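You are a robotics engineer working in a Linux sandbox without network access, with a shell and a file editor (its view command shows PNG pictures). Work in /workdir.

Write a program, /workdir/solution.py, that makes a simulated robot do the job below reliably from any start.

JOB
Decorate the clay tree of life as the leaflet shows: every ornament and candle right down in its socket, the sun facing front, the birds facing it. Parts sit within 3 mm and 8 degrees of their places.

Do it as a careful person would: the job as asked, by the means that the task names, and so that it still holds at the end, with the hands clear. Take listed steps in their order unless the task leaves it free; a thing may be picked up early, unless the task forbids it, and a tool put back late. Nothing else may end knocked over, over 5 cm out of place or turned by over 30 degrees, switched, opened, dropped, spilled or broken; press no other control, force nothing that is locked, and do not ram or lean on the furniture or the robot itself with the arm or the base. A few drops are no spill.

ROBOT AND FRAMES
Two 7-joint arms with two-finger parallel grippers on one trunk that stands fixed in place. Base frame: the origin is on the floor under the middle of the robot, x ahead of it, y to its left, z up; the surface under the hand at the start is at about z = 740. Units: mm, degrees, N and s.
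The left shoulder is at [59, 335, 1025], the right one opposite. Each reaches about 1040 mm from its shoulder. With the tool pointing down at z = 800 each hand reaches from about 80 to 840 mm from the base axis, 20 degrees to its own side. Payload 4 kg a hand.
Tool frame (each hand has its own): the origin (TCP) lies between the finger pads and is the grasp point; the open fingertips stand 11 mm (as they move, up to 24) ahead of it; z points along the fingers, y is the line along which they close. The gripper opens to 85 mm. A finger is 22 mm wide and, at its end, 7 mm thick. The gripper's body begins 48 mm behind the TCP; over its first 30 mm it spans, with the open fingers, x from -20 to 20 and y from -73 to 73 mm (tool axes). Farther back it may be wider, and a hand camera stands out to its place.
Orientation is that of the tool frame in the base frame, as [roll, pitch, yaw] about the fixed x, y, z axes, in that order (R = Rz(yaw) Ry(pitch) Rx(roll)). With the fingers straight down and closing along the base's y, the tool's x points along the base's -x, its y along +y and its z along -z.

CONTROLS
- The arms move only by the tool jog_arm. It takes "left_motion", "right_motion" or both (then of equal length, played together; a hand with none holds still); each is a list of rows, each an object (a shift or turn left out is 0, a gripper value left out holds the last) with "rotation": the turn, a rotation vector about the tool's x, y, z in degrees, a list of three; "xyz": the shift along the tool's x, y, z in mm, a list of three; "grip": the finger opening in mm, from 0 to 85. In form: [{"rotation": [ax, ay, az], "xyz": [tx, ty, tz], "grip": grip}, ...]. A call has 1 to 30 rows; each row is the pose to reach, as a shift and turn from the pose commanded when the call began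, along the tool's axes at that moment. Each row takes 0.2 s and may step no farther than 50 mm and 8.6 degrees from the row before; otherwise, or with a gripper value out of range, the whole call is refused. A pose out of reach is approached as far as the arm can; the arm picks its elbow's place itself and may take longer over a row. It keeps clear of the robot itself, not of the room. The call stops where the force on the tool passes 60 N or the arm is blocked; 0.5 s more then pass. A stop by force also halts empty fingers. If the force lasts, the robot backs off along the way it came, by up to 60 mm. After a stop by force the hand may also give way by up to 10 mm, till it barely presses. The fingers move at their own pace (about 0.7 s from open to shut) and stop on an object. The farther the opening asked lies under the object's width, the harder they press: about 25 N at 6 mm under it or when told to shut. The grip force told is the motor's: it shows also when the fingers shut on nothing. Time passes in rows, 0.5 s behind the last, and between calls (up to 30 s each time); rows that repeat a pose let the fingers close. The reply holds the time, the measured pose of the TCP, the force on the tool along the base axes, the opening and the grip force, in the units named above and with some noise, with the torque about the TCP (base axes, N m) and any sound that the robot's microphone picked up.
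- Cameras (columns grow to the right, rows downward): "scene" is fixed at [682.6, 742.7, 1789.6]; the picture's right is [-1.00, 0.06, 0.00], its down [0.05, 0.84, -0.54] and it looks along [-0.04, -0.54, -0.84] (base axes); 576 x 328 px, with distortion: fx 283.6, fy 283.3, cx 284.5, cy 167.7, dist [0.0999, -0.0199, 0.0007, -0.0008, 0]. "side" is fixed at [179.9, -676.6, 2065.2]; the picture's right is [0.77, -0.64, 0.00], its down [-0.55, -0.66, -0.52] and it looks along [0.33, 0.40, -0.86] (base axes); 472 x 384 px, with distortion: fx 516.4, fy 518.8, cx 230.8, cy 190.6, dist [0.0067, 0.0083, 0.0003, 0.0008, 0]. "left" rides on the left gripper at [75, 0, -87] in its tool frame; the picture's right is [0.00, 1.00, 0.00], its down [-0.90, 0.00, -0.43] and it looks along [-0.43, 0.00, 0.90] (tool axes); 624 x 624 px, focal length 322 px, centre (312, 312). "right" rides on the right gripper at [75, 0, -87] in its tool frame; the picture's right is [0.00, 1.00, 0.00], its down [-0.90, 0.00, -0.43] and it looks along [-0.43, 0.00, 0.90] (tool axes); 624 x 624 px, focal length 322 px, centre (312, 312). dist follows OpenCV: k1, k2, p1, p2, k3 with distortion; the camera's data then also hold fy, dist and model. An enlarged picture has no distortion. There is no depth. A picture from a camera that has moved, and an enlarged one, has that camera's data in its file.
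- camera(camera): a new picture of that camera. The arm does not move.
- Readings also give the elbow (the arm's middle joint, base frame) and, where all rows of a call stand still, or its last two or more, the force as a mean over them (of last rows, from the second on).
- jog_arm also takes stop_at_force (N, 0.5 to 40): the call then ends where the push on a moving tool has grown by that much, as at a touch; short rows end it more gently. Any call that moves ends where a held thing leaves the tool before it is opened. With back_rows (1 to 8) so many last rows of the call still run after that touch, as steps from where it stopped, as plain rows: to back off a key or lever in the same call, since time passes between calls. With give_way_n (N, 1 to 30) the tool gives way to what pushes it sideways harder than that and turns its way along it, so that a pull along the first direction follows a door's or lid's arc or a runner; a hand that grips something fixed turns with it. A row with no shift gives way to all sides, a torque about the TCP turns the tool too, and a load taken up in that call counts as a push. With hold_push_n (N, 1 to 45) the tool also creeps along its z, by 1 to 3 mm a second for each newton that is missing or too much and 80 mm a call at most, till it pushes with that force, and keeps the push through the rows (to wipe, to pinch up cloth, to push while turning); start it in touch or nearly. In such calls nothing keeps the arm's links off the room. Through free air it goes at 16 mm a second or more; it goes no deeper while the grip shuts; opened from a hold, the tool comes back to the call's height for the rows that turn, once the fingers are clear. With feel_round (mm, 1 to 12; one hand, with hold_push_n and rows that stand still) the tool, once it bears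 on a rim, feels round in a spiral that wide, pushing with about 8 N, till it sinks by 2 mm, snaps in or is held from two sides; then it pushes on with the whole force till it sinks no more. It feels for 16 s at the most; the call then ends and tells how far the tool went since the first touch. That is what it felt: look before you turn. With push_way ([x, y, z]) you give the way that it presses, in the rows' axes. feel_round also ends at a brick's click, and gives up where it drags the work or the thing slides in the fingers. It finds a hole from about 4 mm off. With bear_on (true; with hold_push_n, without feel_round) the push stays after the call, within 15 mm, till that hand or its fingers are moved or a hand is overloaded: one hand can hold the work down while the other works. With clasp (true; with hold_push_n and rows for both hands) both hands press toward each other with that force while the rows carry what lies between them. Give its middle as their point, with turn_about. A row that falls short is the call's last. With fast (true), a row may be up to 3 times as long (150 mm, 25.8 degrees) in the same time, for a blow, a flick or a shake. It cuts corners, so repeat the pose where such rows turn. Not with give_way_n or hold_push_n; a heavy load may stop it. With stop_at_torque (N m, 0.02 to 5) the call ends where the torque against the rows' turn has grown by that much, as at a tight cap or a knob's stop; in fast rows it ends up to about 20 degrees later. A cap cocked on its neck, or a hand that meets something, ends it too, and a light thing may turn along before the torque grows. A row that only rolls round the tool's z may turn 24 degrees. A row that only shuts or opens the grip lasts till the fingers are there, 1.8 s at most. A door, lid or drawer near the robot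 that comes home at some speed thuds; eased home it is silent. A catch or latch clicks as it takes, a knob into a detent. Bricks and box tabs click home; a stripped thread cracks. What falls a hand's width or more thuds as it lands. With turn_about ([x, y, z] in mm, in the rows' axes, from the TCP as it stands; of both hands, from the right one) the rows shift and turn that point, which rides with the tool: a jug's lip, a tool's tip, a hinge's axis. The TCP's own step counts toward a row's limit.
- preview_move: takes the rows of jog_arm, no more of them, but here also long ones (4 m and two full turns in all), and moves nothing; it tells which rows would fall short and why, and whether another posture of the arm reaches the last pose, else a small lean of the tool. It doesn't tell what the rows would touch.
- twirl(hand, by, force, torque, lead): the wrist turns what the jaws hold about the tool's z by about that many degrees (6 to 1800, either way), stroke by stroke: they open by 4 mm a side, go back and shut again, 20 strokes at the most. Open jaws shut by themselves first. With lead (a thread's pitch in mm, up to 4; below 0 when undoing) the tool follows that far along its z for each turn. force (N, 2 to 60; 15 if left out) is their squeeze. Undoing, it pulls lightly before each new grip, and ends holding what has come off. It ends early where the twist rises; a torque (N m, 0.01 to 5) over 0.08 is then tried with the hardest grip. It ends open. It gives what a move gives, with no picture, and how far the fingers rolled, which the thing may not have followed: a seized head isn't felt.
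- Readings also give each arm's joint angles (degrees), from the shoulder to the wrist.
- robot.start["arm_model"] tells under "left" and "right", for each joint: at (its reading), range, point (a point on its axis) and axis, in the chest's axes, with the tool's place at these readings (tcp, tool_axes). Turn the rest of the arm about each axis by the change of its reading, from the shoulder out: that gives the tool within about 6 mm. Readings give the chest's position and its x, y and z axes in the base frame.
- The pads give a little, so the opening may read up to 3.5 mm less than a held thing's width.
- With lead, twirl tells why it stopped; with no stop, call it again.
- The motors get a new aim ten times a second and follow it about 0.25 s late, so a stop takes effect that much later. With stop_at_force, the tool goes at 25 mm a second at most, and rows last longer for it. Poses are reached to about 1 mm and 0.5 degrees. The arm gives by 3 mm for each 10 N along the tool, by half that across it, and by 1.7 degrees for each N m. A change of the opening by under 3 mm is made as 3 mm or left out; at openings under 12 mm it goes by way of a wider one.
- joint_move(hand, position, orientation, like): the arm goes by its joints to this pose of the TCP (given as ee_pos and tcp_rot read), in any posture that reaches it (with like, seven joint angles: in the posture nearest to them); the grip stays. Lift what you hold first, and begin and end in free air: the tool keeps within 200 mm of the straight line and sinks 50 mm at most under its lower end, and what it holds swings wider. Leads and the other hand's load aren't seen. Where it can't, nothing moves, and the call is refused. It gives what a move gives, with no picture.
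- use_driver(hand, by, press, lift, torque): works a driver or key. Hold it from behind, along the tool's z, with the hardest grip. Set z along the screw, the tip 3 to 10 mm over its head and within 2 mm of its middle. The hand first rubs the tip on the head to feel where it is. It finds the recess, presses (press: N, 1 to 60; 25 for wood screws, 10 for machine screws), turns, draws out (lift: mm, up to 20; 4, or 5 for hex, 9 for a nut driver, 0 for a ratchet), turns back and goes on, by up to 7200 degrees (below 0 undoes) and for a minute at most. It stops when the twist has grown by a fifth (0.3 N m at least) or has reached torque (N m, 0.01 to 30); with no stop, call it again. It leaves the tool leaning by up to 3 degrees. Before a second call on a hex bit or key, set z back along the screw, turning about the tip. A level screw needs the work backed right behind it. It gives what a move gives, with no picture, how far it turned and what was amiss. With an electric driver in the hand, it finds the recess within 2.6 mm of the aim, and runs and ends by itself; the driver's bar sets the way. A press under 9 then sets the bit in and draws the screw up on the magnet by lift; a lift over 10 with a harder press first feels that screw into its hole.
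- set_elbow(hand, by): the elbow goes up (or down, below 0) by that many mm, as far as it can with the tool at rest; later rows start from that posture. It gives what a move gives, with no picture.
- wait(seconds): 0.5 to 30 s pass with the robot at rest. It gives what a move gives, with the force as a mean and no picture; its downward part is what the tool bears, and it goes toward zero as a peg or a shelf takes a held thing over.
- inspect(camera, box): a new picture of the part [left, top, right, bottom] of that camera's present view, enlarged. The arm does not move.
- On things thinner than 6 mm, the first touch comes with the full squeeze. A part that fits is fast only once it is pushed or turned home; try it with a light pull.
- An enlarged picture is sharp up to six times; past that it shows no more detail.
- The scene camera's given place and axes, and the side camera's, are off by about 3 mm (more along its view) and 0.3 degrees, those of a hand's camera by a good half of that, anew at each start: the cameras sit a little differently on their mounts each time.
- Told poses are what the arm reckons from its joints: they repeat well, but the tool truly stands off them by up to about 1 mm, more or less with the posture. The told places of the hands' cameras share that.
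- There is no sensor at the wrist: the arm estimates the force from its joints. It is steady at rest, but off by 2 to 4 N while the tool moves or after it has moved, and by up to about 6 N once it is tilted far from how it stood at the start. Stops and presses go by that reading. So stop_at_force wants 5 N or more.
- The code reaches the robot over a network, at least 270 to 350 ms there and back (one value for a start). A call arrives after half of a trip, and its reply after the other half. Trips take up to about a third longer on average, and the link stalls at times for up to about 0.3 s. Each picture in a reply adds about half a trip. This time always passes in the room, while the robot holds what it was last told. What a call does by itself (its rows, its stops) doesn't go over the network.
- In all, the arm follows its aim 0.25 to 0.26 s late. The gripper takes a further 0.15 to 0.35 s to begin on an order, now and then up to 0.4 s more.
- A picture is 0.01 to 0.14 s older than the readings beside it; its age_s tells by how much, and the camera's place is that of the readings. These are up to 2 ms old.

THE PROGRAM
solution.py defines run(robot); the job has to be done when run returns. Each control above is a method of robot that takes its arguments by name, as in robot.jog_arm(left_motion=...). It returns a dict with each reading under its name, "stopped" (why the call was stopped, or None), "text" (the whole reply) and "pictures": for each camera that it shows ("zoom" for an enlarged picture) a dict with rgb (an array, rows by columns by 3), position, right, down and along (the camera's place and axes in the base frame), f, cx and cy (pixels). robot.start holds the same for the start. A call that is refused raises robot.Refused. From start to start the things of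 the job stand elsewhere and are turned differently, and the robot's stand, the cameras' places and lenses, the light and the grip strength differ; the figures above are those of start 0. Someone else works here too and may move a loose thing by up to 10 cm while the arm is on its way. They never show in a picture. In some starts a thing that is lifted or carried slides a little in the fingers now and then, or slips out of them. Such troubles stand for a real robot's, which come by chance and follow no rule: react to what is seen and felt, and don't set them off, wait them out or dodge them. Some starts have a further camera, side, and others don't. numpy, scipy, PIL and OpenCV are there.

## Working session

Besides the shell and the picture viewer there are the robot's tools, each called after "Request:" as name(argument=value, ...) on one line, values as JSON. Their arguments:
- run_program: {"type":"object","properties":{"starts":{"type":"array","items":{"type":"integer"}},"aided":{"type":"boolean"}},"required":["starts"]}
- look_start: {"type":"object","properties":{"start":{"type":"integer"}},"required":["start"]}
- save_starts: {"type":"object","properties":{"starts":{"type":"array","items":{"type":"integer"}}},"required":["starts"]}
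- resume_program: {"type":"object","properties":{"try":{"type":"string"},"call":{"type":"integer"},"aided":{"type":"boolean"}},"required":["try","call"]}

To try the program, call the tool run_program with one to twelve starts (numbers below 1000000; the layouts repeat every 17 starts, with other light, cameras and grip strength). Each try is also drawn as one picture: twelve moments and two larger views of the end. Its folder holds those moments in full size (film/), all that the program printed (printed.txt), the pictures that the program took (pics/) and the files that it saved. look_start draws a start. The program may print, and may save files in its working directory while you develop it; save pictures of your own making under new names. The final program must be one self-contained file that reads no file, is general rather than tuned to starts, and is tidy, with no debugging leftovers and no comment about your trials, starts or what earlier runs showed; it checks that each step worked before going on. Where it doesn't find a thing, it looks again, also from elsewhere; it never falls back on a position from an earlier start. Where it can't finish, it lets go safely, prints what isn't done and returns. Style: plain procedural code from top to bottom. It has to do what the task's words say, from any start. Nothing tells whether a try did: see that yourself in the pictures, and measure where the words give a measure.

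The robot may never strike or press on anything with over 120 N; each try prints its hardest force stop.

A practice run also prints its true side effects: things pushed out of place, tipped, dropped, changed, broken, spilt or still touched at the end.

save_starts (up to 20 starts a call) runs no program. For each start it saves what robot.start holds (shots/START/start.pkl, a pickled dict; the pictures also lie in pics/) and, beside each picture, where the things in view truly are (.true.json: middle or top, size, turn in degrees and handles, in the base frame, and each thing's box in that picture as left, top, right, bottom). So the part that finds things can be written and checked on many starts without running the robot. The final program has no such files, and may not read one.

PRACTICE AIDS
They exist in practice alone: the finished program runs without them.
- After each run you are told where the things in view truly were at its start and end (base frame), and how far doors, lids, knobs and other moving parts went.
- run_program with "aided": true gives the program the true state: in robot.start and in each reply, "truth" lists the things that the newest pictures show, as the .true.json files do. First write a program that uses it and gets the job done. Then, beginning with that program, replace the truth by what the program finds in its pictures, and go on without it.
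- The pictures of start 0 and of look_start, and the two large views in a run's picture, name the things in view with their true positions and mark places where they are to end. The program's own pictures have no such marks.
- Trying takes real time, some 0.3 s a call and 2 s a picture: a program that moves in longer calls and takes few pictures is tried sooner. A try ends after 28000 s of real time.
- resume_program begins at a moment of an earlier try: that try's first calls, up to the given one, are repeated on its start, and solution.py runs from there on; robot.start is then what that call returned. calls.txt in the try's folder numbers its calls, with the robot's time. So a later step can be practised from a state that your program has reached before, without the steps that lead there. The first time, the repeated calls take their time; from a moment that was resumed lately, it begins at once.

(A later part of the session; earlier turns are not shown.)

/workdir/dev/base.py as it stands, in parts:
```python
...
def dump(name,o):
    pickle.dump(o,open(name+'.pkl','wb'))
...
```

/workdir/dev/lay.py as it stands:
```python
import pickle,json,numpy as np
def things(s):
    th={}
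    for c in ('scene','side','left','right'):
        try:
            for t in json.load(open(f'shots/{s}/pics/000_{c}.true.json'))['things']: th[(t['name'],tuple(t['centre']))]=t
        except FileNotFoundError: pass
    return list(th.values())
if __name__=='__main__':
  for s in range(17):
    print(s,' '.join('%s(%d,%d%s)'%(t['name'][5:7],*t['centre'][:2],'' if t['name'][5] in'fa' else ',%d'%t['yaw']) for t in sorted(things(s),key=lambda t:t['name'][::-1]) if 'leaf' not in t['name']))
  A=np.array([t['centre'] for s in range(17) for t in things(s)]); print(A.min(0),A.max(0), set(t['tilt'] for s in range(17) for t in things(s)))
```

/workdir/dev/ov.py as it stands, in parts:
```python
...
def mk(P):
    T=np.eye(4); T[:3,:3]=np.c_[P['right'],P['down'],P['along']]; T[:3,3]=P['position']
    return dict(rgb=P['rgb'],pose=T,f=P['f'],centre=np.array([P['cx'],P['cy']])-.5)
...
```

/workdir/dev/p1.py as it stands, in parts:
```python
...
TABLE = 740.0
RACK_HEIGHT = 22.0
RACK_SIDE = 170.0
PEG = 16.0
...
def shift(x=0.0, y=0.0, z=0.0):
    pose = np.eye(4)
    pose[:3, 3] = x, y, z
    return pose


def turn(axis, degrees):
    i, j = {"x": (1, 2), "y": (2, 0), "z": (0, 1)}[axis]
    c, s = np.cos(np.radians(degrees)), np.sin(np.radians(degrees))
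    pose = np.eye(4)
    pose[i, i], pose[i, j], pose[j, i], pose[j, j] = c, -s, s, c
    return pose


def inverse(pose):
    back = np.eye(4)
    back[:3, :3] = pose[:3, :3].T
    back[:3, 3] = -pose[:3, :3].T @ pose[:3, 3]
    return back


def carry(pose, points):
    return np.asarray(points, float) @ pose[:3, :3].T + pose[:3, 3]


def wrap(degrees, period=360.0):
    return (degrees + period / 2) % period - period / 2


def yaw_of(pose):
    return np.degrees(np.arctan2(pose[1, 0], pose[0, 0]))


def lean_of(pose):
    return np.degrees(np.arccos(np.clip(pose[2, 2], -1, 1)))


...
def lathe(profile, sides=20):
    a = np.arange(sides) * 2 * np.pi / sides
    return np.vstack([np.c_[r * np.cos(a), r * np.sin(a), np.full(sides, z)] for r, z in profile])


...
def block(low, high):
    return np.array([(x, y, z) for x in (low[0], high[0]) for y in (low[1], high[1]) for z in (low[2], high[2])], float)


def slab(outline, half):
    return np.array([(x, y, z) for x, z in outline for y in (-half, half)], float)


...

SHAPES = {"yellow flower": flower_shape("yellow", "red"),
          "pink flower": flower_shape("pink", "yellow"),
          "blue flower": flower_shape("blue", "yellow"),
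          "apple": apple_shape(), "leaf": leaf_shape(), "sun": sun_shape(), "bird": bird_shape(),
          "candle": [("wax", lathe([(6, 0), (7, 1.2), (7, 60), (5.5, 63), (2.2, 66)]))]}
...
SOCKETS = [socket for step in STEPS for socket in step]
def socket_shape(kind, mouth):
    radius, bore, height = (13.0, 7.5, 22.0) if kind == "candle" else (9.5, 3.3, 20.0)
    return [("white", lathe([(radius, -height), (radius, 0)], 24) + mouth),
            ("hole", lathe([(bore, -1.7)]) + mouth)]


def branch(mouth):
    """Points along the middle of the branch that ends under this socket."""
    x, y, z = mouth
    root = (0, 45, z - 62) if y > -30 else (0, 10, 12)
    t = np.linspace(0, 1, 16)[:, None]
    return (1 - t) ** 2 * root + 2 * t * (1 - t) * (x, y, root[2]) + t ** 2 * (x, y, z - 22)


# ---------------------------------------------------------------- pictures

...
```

View /workdir/dev/a.png

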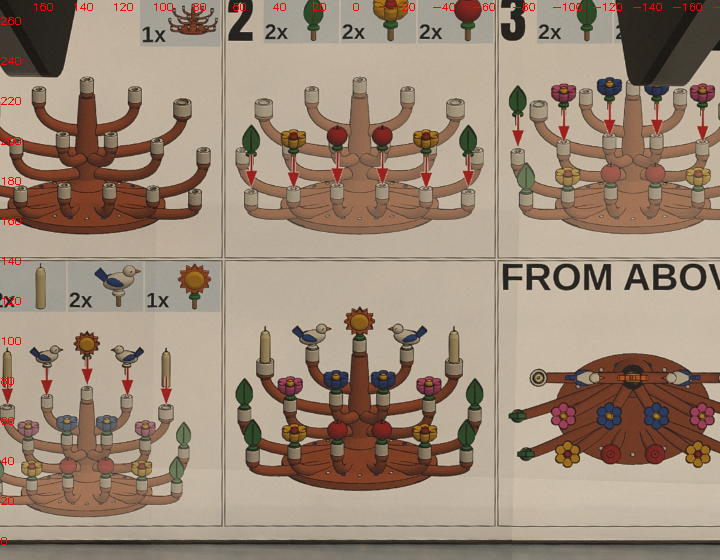

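```bash
cd /workdir; python3 - <<'E'
s=open('dev/p1.py').read()
s=s[:s.index('# ---------------------------------------------------------------- pictures')]
s=s.replace('root = (0, 45, z - 62) if y > -30 else (0, 10, 12)','root = (0, 45, z - 45 - 0.22 * abs(x)) if y > -30 else (0, 0, 14)')
s+='''def fingertip(opening):
    """How far the fingertips stand ahead of the TCP; the fingers swing on links."""
    return np.sqrt(57.15 ** 2 - (opening / 2 - 5.6) ** 2) - 32.55


def finger_boxes(opening):
    """The two fingers in the tool's frame, as boxes: low corner, high corner, rounding."""
    tip, y = fingertip(opening), opening / 2
    one = [((-7.5, y + 1, tip - 37), (7.5, y + 6, tip - 1), 1.0),
           ((-10, y + 1, tip - 37), (10, y + 6, tip - 4), 1.0),
           ((-7.5, y + 7, tip - 42), (7.5, y + 14, tip - 6.5), 0.0),
           ((-12, y + 3, tip - 60), (12, y + 28, tip - 45), 3.0),
           ((-15, y + 4, tip - 80), (15, min(y + 41, 68), tip - 63), 5.0)]
    return one + [((a[0], -b[1], a[2]), (b[0], -a[1], b[2]), r) for a, b, r in one]


def pad_shape(opening):
    tip, a = fingertip(opening), np.radians(np.linspace(0, 90, 5))
    outline = [(s * x, z) for x, z in zip(6 + 5 * np.cos(a), tip - 5 + 5 * np.sin(a)) for s in (-1, 1)]
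    pad = slab(outline + [(-11, tip - 37.5), (11, tip - 37.5)], 3.5)
    return [("dark", pad + (0, s * (opening / 2 + 3.5), 0)) for s in (-1, 1)]


'''
open('dev/p1.py','w').write(s)
E
cat > dev/p2.py <<'E'
# ---------------------------------------------------------------- pictures

# Each colour is a stroke in the plane of log(red / green) and log(blue / green), taken
# against the table's grey: its two ends and its width.
COLOURS = {"red": ((0.95, -0.03), (1.6, -0.25), 0.15), "pink": ((0.45, 0.28), (1.0, 0.55), 0.15),
           "blue": ((-0.2, 0.4), (-0.55, 0.75), 0.17), "green": ((-0.4, -0.4), (-0.8, -0.7), 0.2),
           "yellow": ((0.22, -0.8), (0.28, -2.2), 0.14), "orange": ((0.55, -0.6), (0.8, -1.4), 0.12),
           "clay": ((0.45, -0.28), (0.8, -0.6), 0.1), "wood": ((0.15, -0.25), (0.3, -0.47), 0.06),
           "wax": ((0.02, -0.18), (0.07, -0.5), 0.05), "peg": ((0.22, -0.28), (0.38, -0.55), 0.09),
           "white": ((-0.02, 0.02), (0.08, -0.1), 0.07), "print": ((0.22, -0.14), (0.8, -0.55), 0.08)}


def project(pic, points):
    local = carry(inverse(pic["pose"]), points)
    return pic["f"] * local[..., :2] / np.maximum(local[..., 2:], 1.0) + pic["centre"]


def depth(pic, points):
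    return (points - pic["pose"][:3, 3]) @ pic["pose"][:3, 2]


def at_height(pic, pixels, z):
    """Where the rays through these pixels meet the level z."""
    flat = (np.asarray(pixels, float) - pic["centre"]) / pic["f"]
    ray = flat @ pic["pose"][:3, :2].T + pic["pose"][:3, 2]
    return pic["pose"][:3, 3] + ray * (z - pic["pose"][2, 3]) / np.minimum(ray[..., 2:], -1e-3)


def sample(image, pixels):
    """The image at these pixels (rows by columns by 2), and 0 outside it."""
    return cv2.remap(image, pixels.astype(np.float32), None, cv2.INTER_LINEAR)


def paint(image, pixels, value):
    hull = cv2.convexHull(np.clip(pixels, -4000, 4000).astype(np.float32))
    cv2.fillConvexPoly(image, np.round(hull * 8).astype(np.int32), value, shift=3)


def make_picture(shot, hand, tool, opening, offset, grey):
    """A hand camera's picture, with the camera's corrected pose and a mask of the free view."""
    pose = shift(*(np.asarray(shot["position"]) + tool[:3, :3] @ offset))
    pose[:3, :3] = Rotation.from_matrix(np.c_[shot["right"], shot["down"], shot["along"]]).as_matrix()
    pic = {"rgb": np.asarray(shot["rgb"], np.float32), "pose": pose, "f": shot["f"], "hand": hand,
           "centre": np.array([shot["cx"], shot["cy"]]) - 0.5, "tool": tool, "opening": opening,
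           "grey": grey, "maps": {}}
    free = np.ones(pic["rgb"].shape[:2], np.float32)
    for low, high, rounding in finger_boxes(opening):
        paint(free, project(pic, carry(tool, block(np.subtract(low, rounding + 0.6), np.add(high, rounding + 0.6)))), 0)
    free[max(int(pic["centre"][1] + 0.64 * pic["f"]), 0):] = 0
    pic["free"] = free
    return pic


def table_grey(pics):
    """The table's colour in these pictures, as the two log ratios."""
    found = []
    for pic in pics:
        rgb = pic["rgb"][(pic["free"] > 0) & (pic["rgb"].min(2) > 80)][::7]
        ratios = np.log((rgb[:, [0, 2]] + 4) / (rgb[:, [1]] + 4))
        found.append(ratios[np.abs(ratios - (0.05, -0.07)).max(1) < 0.16])
    return np.median(np.vstack(found), 0)


def likeness(pic, colour):
    """For each pixel, how well it matches the colour, from 0 to 1."""
    maps = pic["maps"]
    if not maps:
        soft = cv2.GaussianBlur(pic["rgb"], (0, 0), 0.7) + 4
        maps["ratios"] = np.log(soft[..., [0, 2]] / soft[..., [1]]) - np.float32(pic["grey"])
        maps["light"] = soft.max(2)
    if colour not in maps:
        if colour in ("dark", "hole"):
            maps[colour] = np.clip(((110 if colour == "dark" else 150) - maps["light"]) / 40, 0, 1)
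        else:
            a, b, width = (np.float32(v) for v in COLOURS[colour])
            along = np.clip((maps["ratios"] - a) @ (b - a) / ((b - a) @ (b - a)), 0, 1)
            off = ((maps["ratios"] - a - along[..., None] * (b - a)) ** 2).sum(2) / width ** 2
            floor = 60 if colour in ("white", "wax", "wood", "print") else 20
            maps[colour] = np.clip((maps["light"] - floor) / 25, 0, 1) / (1 + (off / 2) ** 2)
    return maps[colour]


def in_view(pic, point, border=8):
    u, v = project(pic, point)
    rows, columns = pic["free"].shape
    return depth(pic, point) > 50 and border < u < columns - border and border < v < rows - border


def outline(pic, pieces, blinds):
    """Points on the visible outline of placed pieces: place, pixel, outward normal and colour."""
    everything = list(pieces) + [(None, points) for points in blinds]
    pixels = [project(pic, points) for _, points in everything]
    depths = [depth(pic, points.mean(0)) for _, points in everything]
    labels = np.zeros(pic["free"].shape, np.float32)
    for i in np.argsort(depths)[::-1]:
        if depths[i] > 40:
            paint(labels, pixels[i], float(i + 1))
    names = np.array([""] + [colour or "blind" for colour, _ in everything])
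    found = []
    for i, (colour, points) in enumerate(pieces):
        if depths[i] < 40:
            continue
        ring = cv2.convexHull(pixels[i].astype(np.float32), returnPoints=False)[:, 0]
        ring = np.r_[ring, ring[0]]
        sides = np.diff(pixels[i][ring], axis=0)
        lengths = np.linalg.norm(sides, axis=1) + 1e-9
        ends = np.cumsum(lengths)
        marks = np.arange(0.5, ends[-1], max(2.5, ends[-1] / 80, pic["f"] / depths[i]))
        k = np.searchsorted(ends, marks)
        back = ((ends[k] - marks) / lengths[k])[:, None]
        place = points[ring[k + 1]] * (1 - back) + points[ring[k]] * back
        found.append(np.c_[place, np.c_[sides[k, 1], -sides[k, 0]] / lengths[k, None], np.full(len(k), i + 1)])
    found = np.vstack(found + [np.zeros((0, 6))])
    place, normal, own = found[:, :3], found[:, 3:5], found[:, 5].astype(int)
    pixel = project(pic, place)
    size = np.array(labels.shape[::-1]) - 1
    inner, outer = (np.clip(np.round(pixel + d * normal), 0, size).astype(int).T[::-1] for d in (-1.2, 2.5))
    keep = ((pixel > 4) & (pixel < size - 4)).all(1) & (labels[tuple(inner)] == own)
    beyond = labels[tuple(outer)].astype(int)
    keep &= (names[beyond] != names[own]) & (names[beyond] != "blind")
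    between = np.abs(carry(inverse(pic["tool"]), place)[:, 1]) < pic["opening"] / 2 - 1
    keep &= between | (names[own] == "dark") | ((pic["free"][tuple(inner)] > 0) & (pic["free"][tuple(outer)] > 0))
    return place[keep], pixel[keep], normal[keep], names[own][keep]


def find_edges(pic, pieces, blinds, reach):
    """Looks across the outline, up to reach, for the picture's edges.

    Gives for each point its place, the direction across, the gap to the edge, the edge's
    quality from 0 to 1 and the size of a pixel there.
    """
    place, pixel, normal, colours = outline(pic, pieces, blinds)
    if not len(place):
        return np.zeros((0, 9))
    grain = depth(pic, place) / pic["f"]
    span = max(reach / np.median(grain), 2.0)
    step = max(span / 12, 0.5)
    side = max(2, int(round(2 / step)))
    ticks = np.arange(-int(span / step) - side, int(span / step) + side + 1) * step
    line = pixel[:, None] + normal[:, None] * ticks[:, None]
    rgb = np.sqrt(sample(pic["rgb"], line))
    like = np.zeros(line.shape[:2], np.float32)
    for colour in set(colours):
        like[colours == colour] = sample(likeness(pic, colour), line[colours == colour])
    slope = np.linalg.norm(ndimage.gaussian_filter1d(rgb, max(0.7 / step, 0.7), axis=1, order=1), axis=2)[:, side:-side]
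    contrast = np.linalg.norm(rgb[:, 2 * side:] - rgb[:, :-2 * side], axis=2)
    inside, outside = like[:, :-2 * side], like[:, 2 * side:]
    plain = np.isin(colours, ("white", "wax", "peg"))[:, None]
    quality = np.minimum(contrast / 1.2, 1) * inside * (1 - np.where(plain, 0.4, 0.8) * outside)
    ticks = ticks[side:-side]
    best = (quality * np.sqrt(slope) * np.exp(-0.5 * (ticks / span) ** 2)).argmax(1)
    near = np.abs(ticks - ticks[best, None]) <= max(1.5, step)
    weight = slope ** 2 * near + 1e-12
    gap = (weight @ ticks) / weight.sum(1) * grain
    axes, flat = pic["pose"][:3, :3], (pixel - pic["centre"]) / pic["f"]
    across = normal @ axes[:, :2].T - (normal * flat).sum(1)[:, None] * axes[:, 2]
    return np.c_[place, across, gap, quality[np.arange(len(best)), best], grain]


def placed(shape, pose):
    return [(colour, carry(pose, points)) for colour, points in shape]


def fit(pics, shape, pose, loose, reaches, blinds=(), axes=np.eye(3), pivot=None):
    """Moves a shape onto the edges in the pictures; gives its pose and the share of its outline found.

    loose tells how far it is free to shift along and to turn about the axes, at the pivot.
    """
    if pivot is None:
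        pivot = np.mean([points.mean(0) for _, points in shape], 0)
    stiff, total, support = 1 / np.square(loose, dtype=float), np.zeros(6), 0.0
    for reach in reaches:
        edges = np.vstack([find_edges(pic, placed(shape, pose), blinds, reach) for pic in pics] + [np.zeros((0, 9))])
        if len(edges) < 8:
            return pose, 0.0
        middle = carry(pose, pivot)
        across, gap, quality, grain = edges[:, 3:6], edges[:, 6], edges[:, 7], edges[:, 8]
        slopes = np.c_[across @ axes, np.radians(np.cross(edges[:, :3] - middle, across)) @ axes]
        noise = np.hypot(0.15, 0.5 * grain)
        trust = quality / noise ** 2 * min(1.0, 60 / len(edges))
        change = np.zeros(6)
        for scale in (reach, reach / 2, reach / 3, reach / 4):
            weight = trust / (1 + ((gap - slopes @ change) / np.maximum(scale, 2 * noise)) ** 2) ** 2
            change = np.linalg.solve(slopes.T * weight @ slopes + np.diag(stiff), slopes.T @ (weight * gap) - stiff * total)
        total += change
        spin = np.eye(4)
        spin[:3, :3] = Rotation.from_rotvec(axes @ change[3:], degrees=True).as_matrix()
        pose = shift(*(middle + axes @ change[:3])) @ spin @ shift(*-middle) @ pose
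        support = np.mean((np.abs(gap - slopes @ change) < 0.45 + grain) & (quality > 0.2))
    return pose, support


def scan(pics, marks, around, spans, steps):
    """The upright pose on a grid of x, y and yaw at which marks best meet their colours, and its score.

    marks is a list of points, colour and weight.
    """
    grid = np.stack(np.meshgrid(*(c + np.arange(-s, s + d / 2, d) for c, s, d in zip(around, spans, steps))), -1).reshape(-1, 3)
    c, s = np.cos(np.radians(grid[:, 2:])), np.sin(np.radians(grid[:, 2:]))
    score = np.zeros(len(grid))
    for points, colour, weight in marks:
        x, y, z = np.asarray(points, float).T
        places = np.float32(np.stack([grid[:, :1] + c * x - s * y, grid[:, 1:2] + s * x + c * y, TABLE + z + 0 * c], -1))
        hits, views = np.zeros((2,) + places.shape[:2])
        for pic in pics:
            blur = 0.3 * steps[0] * pic["f"] / max(pic["pose"][2, 3] - TABLE, 100)
            both = cv2.GaussianBlur(np.dstack([likeness(pic, colour) * pic["free"], pic["free"]]), (0, 0), blur)
            seen = sample(both, project(pic, places))
            hits += seen[..., 0]
            views += seen[..., 1]
        score += weight * (hits / (views + 0.3)).mean(1)
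    return grid[score.argmax()], score.max()


def upright(x, y, yaw, z=TABLE):
    return shift(x, y, z) @ turn("z", yaw)


def plan_view(pics, colour, z):
    """The colour's likeness at the level z over the work area, in cells of 3 mm, and the cells' places."""
    x, y = np.meshgrid(np.arange(240, 1020, 3.0), np.arange(-720, 760, 3.0))
    places = np.dstack([x, y, np.full_like(x, z)])
    hits, views = np.zeros((2,) + x.shape)
    for pic in pics:
        pixels = project(pic, places)
        hits += sample(likeness(pic, colour) * pic["free"], pixels)
        views += sample(pic["free"], pixels)
    return hits / (views + 0.1), places


# ---------------------------------------------------------------- finding the things

FOOT = lathe([(1, 0), (1, 8), (0.85, 13), (0.3, 22)], 48) * (110, 80, 1)
RACK_HOLES = [(x, y, RACK_HEIGHT) for x in (-70, 0, 70) for y in (-70, 0, 70)]
RACK = [("wood", block((-RACK_SIDE / 2, -RACK_SIDE / 2, RACK_HEIGHT - 0.5), (RACK_SIDE / 2, RACK_SIDE / 2, RACK_HEIGHT)))]
LEAFLET_SIZE = (426.0, 305.0)
LEAFLET_LEAN = turn("y", 30)


def seat(tree, index):
    """The pose of the part that belongs in this socket."""
    kind, mouth, yaw = SOCKETS[index]
    return tree @ shift(*mouth) @ shift(z=-sink(kind)) @ turn("z", yaw)


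def sink(kind):
    """How deep a part goes into its hole."""
    return 18.5 if kind == "candle" else PEG


def showing(kind, sunk):
    """A part's shape without what is hidden when it stands in a hole."""
    if not sunk:
        return SHAPES[kind]
    return [(colour, np.maximum(points, (-99, -99, sink(kind)))) for colour, points in SHAPES[kind] if colour != "peg"]


def fit_tree(pics, tree, filled, loose, reaches, blinds=()):
    shape = [piece for i, (kind, mouth, _) in enumerate(SOCKETS) for piece in socket_shape(kind, mouth)[:1 if i in filled else 2]]
    worn = [points for i in filled for _, points in placed(showing(SOCKETS[i][0], True), seat(tree, i))]
    return fit(pics, shape, tree, loose, reaches, worn + list(blinds))


def find_tree(pics, filled):
    clay, places = plan_view(pics, "clay", TABLE + 14)
    middle = places.reshape(-1, 3)[cv2.blur(clay, (45, 45)).argmax()]
    boughs = np.vstack([branch(mouth)[5:13:3] for _, mouth, _ in SOCKETS])
    rim = lathe([(1, 8)], 24)
    marks = [(boughs, "clay", 1.0), (rim * (100, 70, 1), "clay", 0.5), (rim * (120, 90, 1), "clay", -0.5)]
    guess, _ = scan(pics, marks, (*middle[:2], 0), (32, 32, 180), (8, 8, 5))
    guess, _ = scan(pics, marks, guess, (9, 9, 5), (3, 3, 1))
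    tree, support = fit_tree(pics, upright(*guess), filled, (20, 20, 1, 0.1, 0.1, 8), (7, 5, 3, 2, 1.5))
    return tree, support


def find_racks(pics):
    wood, places = plan_view(pics, "wood", TABLE + RACK_HEIGHT)
    mask = cv2.morphologyEx(np.uint8(wood > 0.45), cv2.MORPH_OPEN, np.ones((5, 5), np.uint8))
    racks = []
    for contour in cv2.findContours(mask, cv2.RETR_EXTERNAL, cv2.CHAIN_APPROX_NONE)[0]:
        (x, y), sides, yaw = cv2.minAreaRect(np.float32(places[contour[:, 0, 1], contour[:, 0, 0], :2]))
        if np.abs(np.subtract(sides, RACK_SIDE)).max() < 35:
            racks.append(fit(pics, RACK, upright(x, y, yaw), (20, 20, 0.1, 0.01, 0.01, 10), (12, 6, 3, 2))[0])
    return racks


def find_leaflet(pics):
    """The leaflet's pose, by the six drawings on it."""
    drawings = ((-2, 36, 10), (-137, 58, 32), (135, 167, 11), (134, 24, 10), (-2, 165, 10), (-137, 164, 10))
    ink = [(0, y + a, z + b * (half - 7)) for y, z, half in drawings for a in (-24, 0, 24) for b in (-1, 1)]
    paper = [(0, y + a, z - half - 7) for y, z, half in drawings for a in (-35, 0, 35)] + [(0, y, 104) for y in (-170, -137, -104)]
    marks = [(carry(LEAFLET_LEAN, ink), "print", 1.0), (carry(LEAFLET_LEAN, paper), "print", -0.5),
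             (carry(LEAFLET_LEAN, paper), "white", 0.3)]
    guess, _ = scan(pics, marks, (840, 0, 0), (208, 544, 24), (16, 32, 6))
    guess, _ = scan(pics, marks, guess, (20, 32, 6), (5, 8, 1.5))
    guess, score = scan(pics, marks, guess, (6, 9, 2), (2, 3, 0.5))
    return upright(*guess), score


# For each part: the colour that gives it away, the middle of its head, its symmetry
# about the peg, and the ways it can lie, as its lean and its roll about the peg.
LOOKS = {"yellow flower": ("yellow", (0, 0, 36), 60, ((65, 0), (170, 0))),
         "pink flower": ("pink", (0, 0, 36), 60, ((65, 0), (170, 0))),
         "blue flower": ("blue", (0, 0, 36), 60, ((65, 0), (170, 0))),
         "apple": ("red", (0, 0, 35.4), 0, ((73, 0),)),
         "leaf": ("green", (0, 0, 38), 180, ((96, 90),)),
         "sun": ("orange", (0, 0, 43), 180, ((94, 90),)),
         "bird": ("blue", (-3, 0, 35), 360, ((84, 90), (84, 270))),
         "candle": ("wax", (0, 0, 42), 0, ((90, 0),))}


def corners(kind):
    return np.vstack([points for _, points in SHAPES[kind]])


def resting(kind, lean, roll, level):
    """The part's pose over the origin when it rests on this level, with its head toward x."""
    pose = turn("y", lean) @ turn("z", roll) @ shift(*np.negative(LOOKS[kind][1]))
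    return shift(z=level - carry(pose, corners(kind))[:, 2].min()) @ pose


def stances(kind):
    """The ways a part may be met: its pose over the origin, the yaws to try, and whether it is in a hole."""
    _, _, symmetry, lying = LOOKS[kind]
    yaws = np.arange(0, max(symmetry, 1), 15)
    found = [(resting(kind, 0, 0, TABLE + RACK_HEIGHT - sink(kind)), yaws, True)]
    if kind not in ("leaf", "sun", "bird"):
        found.append((resting(kind, 0, 0, TABLE), yaws, False))
    return found + [(resting(kind, lean, roll, TABLE + up), np.arange(0, 360, 20), False)
                    for lean, roll in lying for up in (0, RACK_HEIGHT - 3)]


def match(pic, kind, pose, sunk, slack, patches):
    """How well the part's colours match the picture within slack of this pose: score and best pose."""
    colour, head = LOOKS[kind][:2]
    middle = carry(pose, head)
    scale, at = depth(pic, middle) / pic["f"], project(pic, middle)
    pieces = placed(showing(kind, sunk), pose)
    shades = sorted({c for c, _ in pieces})
    labels = np.zeros((97, 97), np.uint8)
    for shade, points in sorted(pieces, key=lambda piece: -depth(pic, piece[1].mean(0))):
        paint(labels, (project(pic, points) - at) * scale + 48, shades.index(shade) + 1)
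    key = (round(at[0]), round(at[1]), round(scale, 2))
    if key not in patches:
        ticks = np.arange(-48 - slack, 49 + slack) / scale
        window = np.dstack(np.meshgrid(at[0] + ticks, at[1] + ticks))
        patches[key] = {c: sample(likeness(pic, c), window) * sample(pic["free"], window) for c, _ in SHAPES[kind]}
    halo = np.float32(cv2.dilate(labels, np.ones((11, 11), np.uint8)) > 0) * (labels == 0)
    total, area = 0.0, 1e-6
    for i, shade in enumerate(shades):
        weight = {"white": 0.3, "peg": 0.5}.get(shade, 1.0)
        stencil = np.float32(labels == i + 1) * weight
        area += stencil.sum()
        total = total + cv2.matchTemplate(patches[key][shade], stencil - 0.7 * halo * (shade == colour), cv2.TM_CCORR)
    row, column = np.unravel_index(total.argmax(), total.shape)
    moved = at_height(pic, at + (np.array([column, row]) - slack) / scale, middle[2]) - middle
    return total.max() / area, shift(*moved) @ pose


def blobs(pic, kind):
    """The pixels at which patches of the part's colour lie, the largest first."""
    mask = np.uint8(likeness(pic, LOOKS[kind][0]) * pic["free"] > 0.5)
    mask = cv2.morphologyEx(mask, cv2.MORPH_OPEN, np.ones((3, 3), np.uint8))
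    _, _, stats, middles = cv2.connectedComponentsWithStats(mask)
    found = []
    for box, pixel in zip(stats[1:], middles[1:]):
        place = at_height(pic, pixel, TABLE + 30)
        area = box[4] * (depth(pic, place) / pic["f"]) ** 2
        if 240 < place[0] < 1000 and abs(place[1]) < 750 and (40 if kind == "bird" else 110) < area < 3500:
            found.append((area, pixel))
    return [pixel for _, pixel in sorted(found, key=lambda blob: -blob[0])]


def settle(pics, kind, pose, sunk, reaches=(5, 3, 2, 1.5)):
    """Fits a part to the pictures that show it, and rates the result."""
    head = LOOKS[kind][1]
    pics = sorted((pic for pic in pics if in_view(pic, carry(pose, head))), key=lambda pic: depth(pic, carry(pose, head)))[:4]
    standing = lean_of(pose) < 12
    loose = (10, 10, 0.7, 1, 1, 15) if standing else (10, 10, 4 if len(pics) > 1 else 1, 8, 8, 15)
    pose, support = fit(pics, showing(kind, sunk), pose, loose, reaches, pivot=head)
    scores = sorted(match(pic, kind, pose, sunk, 1, {})[0] for pic in pics)[-2:]
    return {"kind": kind, "pose": pose, "sunk": sunk, "support": support, "score": (np.mean(scores or [0]) + support) / 2}


def identify(pics, pic, kind, pixel):
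    """The best reading of the patch at this pixel as such a part, or None."""
    readings, patches = [], {}
    for pose, yaws, sunk in stances(kind):
        x, y, _ = at_height(pic, pixel, carry(pose, LOOKS[kind][1])[2])
        readings.append(max((match(pic, kind, upright(x, y, yaw, 0) @ pose, sunk, 14, patches) for yaw in yaws),
                            key=lambda reading: reading[0]) + (sunk,))
    least = max(0.4, max(reading[0] for reading in readings) - 0.15)
    parts = [settle(pics, kind, pose, sunk) for score, pose, sunk in readings if score >= least]
    return max(parts, key=lambda part: part["score"], default=None)


def head_of(part):
    return carry(part["pose"], LOOKS[part["kind"]][1])


def on_leaflet(pic, pixel, leaflet):
    sheet = carry(leaflet @ LEAFLET_LEAN, block((0, -LEAFLET_SIZE[0] / 2, 18), (0, LEAFLET_SIZE[0] / 2, LEAFLET_SIZE[1])))
    return cv2.pointPolygonTest(cv2.convexHull(np.float32(project(pic, sheet))), tuple(map(float, pixel)), False) > 0


def find_parts(pics, kinds, known, leaflet):
    """The parts of these kinds that the pictures show, apart from the known ones; the surest first."""
    found = []
    for kind in kinds:
        for pic in pics:
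            for pixel in blobs(pic, kind):
                sure = known + [part for part in found if part["score"] > 0.7]
                if any(np.linalg.norm(project(pic, head_of(part)) - pixel) * depth(pic, head_of(part)) / pic["f"]
                       < (24 if part["kind"] in (kind, "bird") else 12) for part in sure):
                    continue
                if leaflet is None or not on_leaflet(pic, pixel, leaflet):
                    found += filter(None, [identify(pics, pic, kind, pixel)])
    parts = []
    for part in sorted(found, key=lambda part: -part["score"]):
        if part["score"] > 0.5 and all(np.linalg.norm(head_of(part) - head_of(other)) > 20 for other in known + parts):
            parts.append(part)
    return parts


def camera_offset(pics):
    """How far the camera truly sits from its told place, in the tool's frame, by the fingers in its pictures."""
    shifts = []
    for pic in pics:
        pose, support = fit([pic], pad_shape(pic["opening"]), pic["tool"], (5, 5, 5, 0.01, 0.01, 0.01), (5, 3, 2, 1, 0.6))
        if support > 0.3:
            shifts.append(-(inverse(pic["tool"]) @ pose)[:3, 3])
    return np.median(shifts, 0) if shifts else np.zeros(3)


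E
cat > dev/lib.py <<'E'
import sys,pickle,time,glob; sys.path.insert(0,'/workdir/dev')
for f in sorted(glob.glob('/workdir/dev/p[0-9].py')): exec(compile(open(f).read(),f,'exec'))
from lay import things
def toolof(r,h):
    T=shift(*r[h+'_ee_pos']); T[:3,:3]=Rotation.from_euler('xyz',r[h+'_tcp_rot'],degrees=True).as_matrix(); return T
def draw(pic,shape,T,im=None,col=(0,255,255)):
    if im is None: im=np.ascontiguousarray(pic['rgb'][:,:,::-1]).astype(np.uint8)
    _,px,_,_=outline(pic,placed(shape,T),[])
    for p in px: cv2.circle(im,(int(p[0]*16),int(p[1]*16)),12,col,-1,cv2.LINE_AA,4)
    return im
def surveypics(s,cal=True):
    o=pickle.load(open(f'/workdir/runs/008_start{s}/out.pkl','rb')); out=[]
    for hand in('left','right'):
        mk=lambda off,g:[make_picture(P,h,toolof(r,h),r[h+'_grip_width'],off,g) for h,r,P in o if h==hand]
        pics=mk(np.zeros(3),(0,0)); g=table_grey(pics); off=camera_offset(pics) if cal else np.zeros(3)
        out+=mk(off,g)
    return out
E
cat > dev/t1.py <<'E'
from lib import *
I=[]
for s in (1,3,5,7,9,13):
    pics=surveypics(s,False)
    for h in('left','right'):
        R=[]
        for pic in pics:
            if pic['hand']!=h: continue
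            pose,sup=fit([pic], pad_shape(pic["opening"]), pic["tool"], (5, 5, 5, 0.01, 0.01, 0.01), (5, 3, 2, 1, 0.6))
            R.append(np.r_[-(inverse(pic["tool"]) @ pose)[:3, 3],sup,table_grey([pic])])
        print(s,h,np.mean(R,0).round(2),np.std(R,0).round(2),(inverse(pic['tool'])@pic['pose'])[:3,3].round(1))
    if s<6:I.append(cv2.resize(draw(pic,pad_shape(pic['opening']),pose)[470:,:200],None,fx=3,fy=3))
cv2.imwrite('dev/a.png',np.hstack(I))
E
python3 dev/t1.py
```

```text
1 left [-0.3  -0.26  0.24  0.64  0.05 -0.1 ] [0.09 0.32 0.2  0.01 0.   0.  ] [ 73.6   0.4 -87.3]
1 right [-0.03 -1.11  0.22  0.64  0.04 -0.09] [0.24 0.19 0.19 0.01 0.01 0.01] [ 73.6   0.4 -87.3]
3 left [ 0.71 -1.21 -2.26  0.64  0.08 -0.09] [0.3  0.17 0.16 0.   0.   0.  ] [ 76.3  -0.3 -87.5]
3 right [-2.29  1.12  0.76  0.64  0.07 -0.11] [0.07 0.29 0.16 0.   0.   0.  ] [ 76.3  -0.3 -87.5]
5 left [ 0.19 -0.47 -1.48  0.64  0.1  -0.14] [0.19 0.39 0.12 0.   0.   0.  ] [ 75.    1.2 -87.4]
5 right [ 0.38  0.    0.27  0.65  0.07 -0.11] [0.4  0.17 0.38 0.01 0.01 0.01] [ 75.    1.2 -87.4]
7 left [ 2.31  1.59 -2.99  0.65  0.09 -0.13] [0.11 0.11 0.21 0.   0.   0.01] [ 73.4   1.2 -87.7]
7 right [-1.04  0.9   0.63  0.64  0.05 -0.1 ] [0.38 0.29 0.36 0.01 0.   0.  ] [ 73.4   1.2 -87.7]
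9 left [-1.69 -1.42  1.74  0.65  0.07 -0.11] [0.32 0.2  0.2  0.01 0.   0.01] [ 75.9   0.1 -87.5]
9 right [-2.91 -0.26  2.77  0.61  0.09 -0.11] [0.13 0.41 0.45 0.06 0.01 0.01] [ 75.9   0.1 -87.5]
13 left [ 0.06  0.37 -2.4   0.64  0.01 -0.06] [0.41 0.16 0.04 0.   0.   0.  ] [ 74.2  -1.4 -87. ]
13 right [ 0.48  1.18  1.18  0.62  0.09 -0.09] [0.32 0.33 0.19 0.01 0.01 0.01] [ 74.2  -1.4 -87. ]
```

View /workdir/dev/a.png

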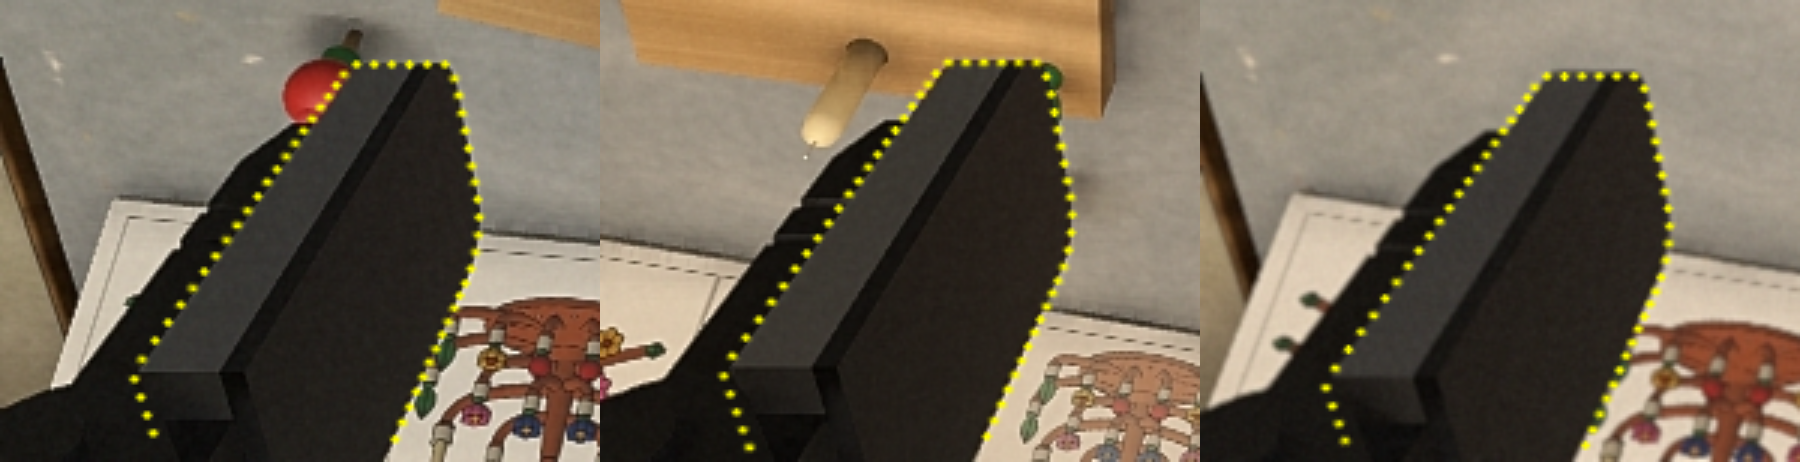

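```bash
cd /workdir; python3 - <<'E'
s=open('dev/lib.py').read()
s=s.replace("        mk=lambda off,g:[make_picture(P,h,toolof(r,h),","""        st=pickle.load(open(f'/workdir/shots/{s}/start.pkl','rb')); mount=inverse(toolof(st,hand))@told(st['pictures'][hand])
        mk=lambda off,g:[make_picture(P,h,told(P)@inverse(mount),""")
open('dev/lib.py','w').write(s)
s=open('dev/p2.py').read()
s=s.replace('''def make_picture(shot, hand, tool, opening, offset, grey):
    """A hand camera's picture, with the camera's corrected pose and a mask of the free view."""
    pose = shift(*(np.asarray(shot["position"]) + tool[:3, :3] @ offset))
    pose[:3, :3] = Rotation.from_matrix(np.c_[shot["right"], shot["down"], shot["along"]]).as_matrix()
''','''def told(shot):
    """The camera's pose as the robot tells it."""
    pose = shift(*shot["position"])
    pose[:3, :3] = Rotation.from_matrix(np.c_[shot["right"], shot["down"], shot["along"]]).as_matrix()
    return pose


def make_picture(shot, hand, tool, opening, offset, grey):
    """A hand camera's picture, with the camera's corrected pose and a mask of the free view."""
    pose = shift(*(tool[:3, :3] @ offset)) @ told(shot)
''')
open('dev/p2.py','w').write(s)
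E
cat > dev/t1.py <<'E'
from lib import *
for s in map(int,sys.argv[1:]):
    pics=surveypics(s); th=things(s); t0=time.time()
    tree,sup=find_tree(pics,[]); t=[t for t in th if 'tree' in t['name']][0]; t1=time.time()
    print(s,'tree',(tree[:3,3]-[*t['centre'][:2],740]).round(1),round(wrap(yaw_of(tree)-t['yaw']),1),round(sup,2))
    racks=find_racks(pics); t2=time.time(); lf,sc=find_leaflet(pics); t3=time.time()
    print('  racks',[(r[:2,3].round(1),round(yaw_of(r),1)) for r in racks],'leaflet',lf[:2,3],round(yaw_of(lf),1),round(sc,2))
    parts=find_parts(pics,list(SHAPES),[],lf); t4=time.time(); print('  t',np.diff([t0,t1,t2,t3,t4]).round(1))
    for p in parts:
        hz={'apple':24,'leaf':30.5,'sun':32.5,'bird':26.7}.get(p['kind'],22.5); c=carry(p['pose'],(0,0,hz))
        t=min(th,key=lambda t:np.linalg.norm(c-t['centre'])); sym=LOOKS[p['kind']][2]
        ok=t['name'].split()[1] in p['kind']
        print('   %-14s sc %.2f sup %.2f lean %3.0f'%(p['kind'],p['score'],p['support'],lean_of(p['pose'])),p['sunk'],*(((c-t['centre']).round(1),round(wrap(yaw_of(p['pose'])-t['yaw'],sym)) if sym else '',t['tilt']) if ok else (c.round(),)))
    pickle.dump(dict(tree=tree,racks=racks,leaflet=lf,parts=parts),open(f'dev/w{s}.pkl','wb'))
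    I=[]
    for pic in pics:
        im=draw(pic,[p for kd,m,_ in SOCKETS for p in socket_shape(kd,m)],tree)
        for p in parts: draw(pic,showing(p['kind'],p['sunk']),p['pose'],im)
        for r in racks: draw(pic,RACK,r,im)
        draw(pic,[('white',carry(LEAFLET_LEAN,block((0,-213,0),(1,213,305))))],lf,im)
        I.append(im)
    cv2.imwrite('dev/a.png',np.hstack([I[i] for i in (5,2,1)]))
E
python3 dev/t1.py 5 7
```

```text
5 tree [-0.1  0.   0.2] 0.1 0.92
  racks [(array([674.1, 433. ]), np.float64(9.0)), (array([ 552.6, -187.3]), np.float64(65.2))] leaflet [ 874. -235.] -1.5 0.82
  t [ 0.9  0.1  0.7 12.6]
   pink flower    sc 0.93 sup 1.00 lean   0 False [-0.3 -0.6  1. ] 0 0
   blue flower    sc 0.92 sup 1.00 lean   0 True [-4.3  0.5  6.9] -1 0
   yellow flower  sc 0.91 sup 1.00 lean   0 False [-1.1 -0.7  0.8] 0 0
   yellow flower  sc 0.89 sup 0.97 lean   0 False [ 0.4  0.2 -0.1] 0 0
   pink flower    sc 0.88 sup 0.95 lean  63 False [ 1.4  1.5 -1.4] 16 65
   apple          sc 0.87 sup 1.00 lean  71 False [12.2  4.4  4.1]  0
   leaf           sc 0.82 sup 0.99 lean   1 True [-0.1 -0.7  0.6] 1 0
   leaf           sc 0.81 sup 0.99 lean   1 True [1.1 1.1 0.3] -2 0
   apple          sc 0.80 sup 0.84 lean   0 False [ 0.6  0.1 -0.1]  0
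   leaf           sc 0.80 sup 0.95 lean   0 True [1.1 1.5 0.2] 0 0
   sun            sc 0.78 sup 0.92 lean   1 True [ 0.1 -0.8 -0. ] 0 0
   blue flower    sc 0.75 sup 0.75 lean   1 False [0.9 0.9 0. ] -1 0
   leaf           sc 0.75 sup 1.00 lean   1 True [-0.1 -0.8 -0. ] -2 0
   bird           sc 0.71 sup 0.82 lean   1 True [-0.2 -1.7 -0.5] -1 0
   bird           sc 0.70 sup 0.79 lean   0 True [ 0.8  0.3 -0.6] 0 0
7 tree [ 0.1 -0.4  0.4] -0.1 0.93
  racks [(array([609.6, 254. ]), np.float64(90.1)), (array([ 662.7, -369.6]), np.float64(83.0))] leaflet [ 832. -417.] 8.0 0.72
  t [ 0.9  0.1  0.6 13.5]
   pink flower    sc 0.92 sup 0.97 lean   0 True [-0.2 -0.6  1.5] 0 0
   pink flower    sc 0.91 sup 0.96 lean   1 False [ 2.  -0.5  0.4] 0 0
   blue flower    sc 0.91 sup 0.97 lean   1 False [-2.  -0.4  0.6] 0 0
   apple          sc 0.90 sup 1.00 lean   1 False [ 2.  -1.3  0.1]  0
   yellow flower  sc 0.89 sup 0.98 lean   1 False [-1.8 -1.5  0.1] 0 0
   blue flower    sc 0.87 sup 0.95 lean   1 False [ 1.7 -0.7 -0.5] 0 0
   leaf           sc 0.86 sup 1.00 lean   0 True [-1.  -0.5  1.3] -1 0
   sun            sc 0.84 sup 0.95 lean   1 True [ 1.3 -0.9  0.9] 0 0
   leaf           sc 0.84 sup 0.99 lean   0 True [ 1.4 -0.6  0.5] 0 0
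   leaf           sc 0.82 sup 1.00 lean   0 True [-1.  -1.4  1.3] -1 0
   leaf           sc 0.81 sup 0.99 lean   1 True [ 1.4 -0.7  0.8] 1 0
   apple          sc 0.77 sup 0.80 lean  69 False [-2.5 -1.   0.4]  73
   bird           sc 0.76 sup 0.84 lean   1 True [ 1.3 -1.7  0.1] -1 0
   yellow flower  sc 0.75 sup 0.72 lean   0 False [ 0.1 -1.4  0.2] 1 0
   bird           sc 0.74 sup 0.83 lean   0 True [-1.1 -2.4  0.3] 0 0
```

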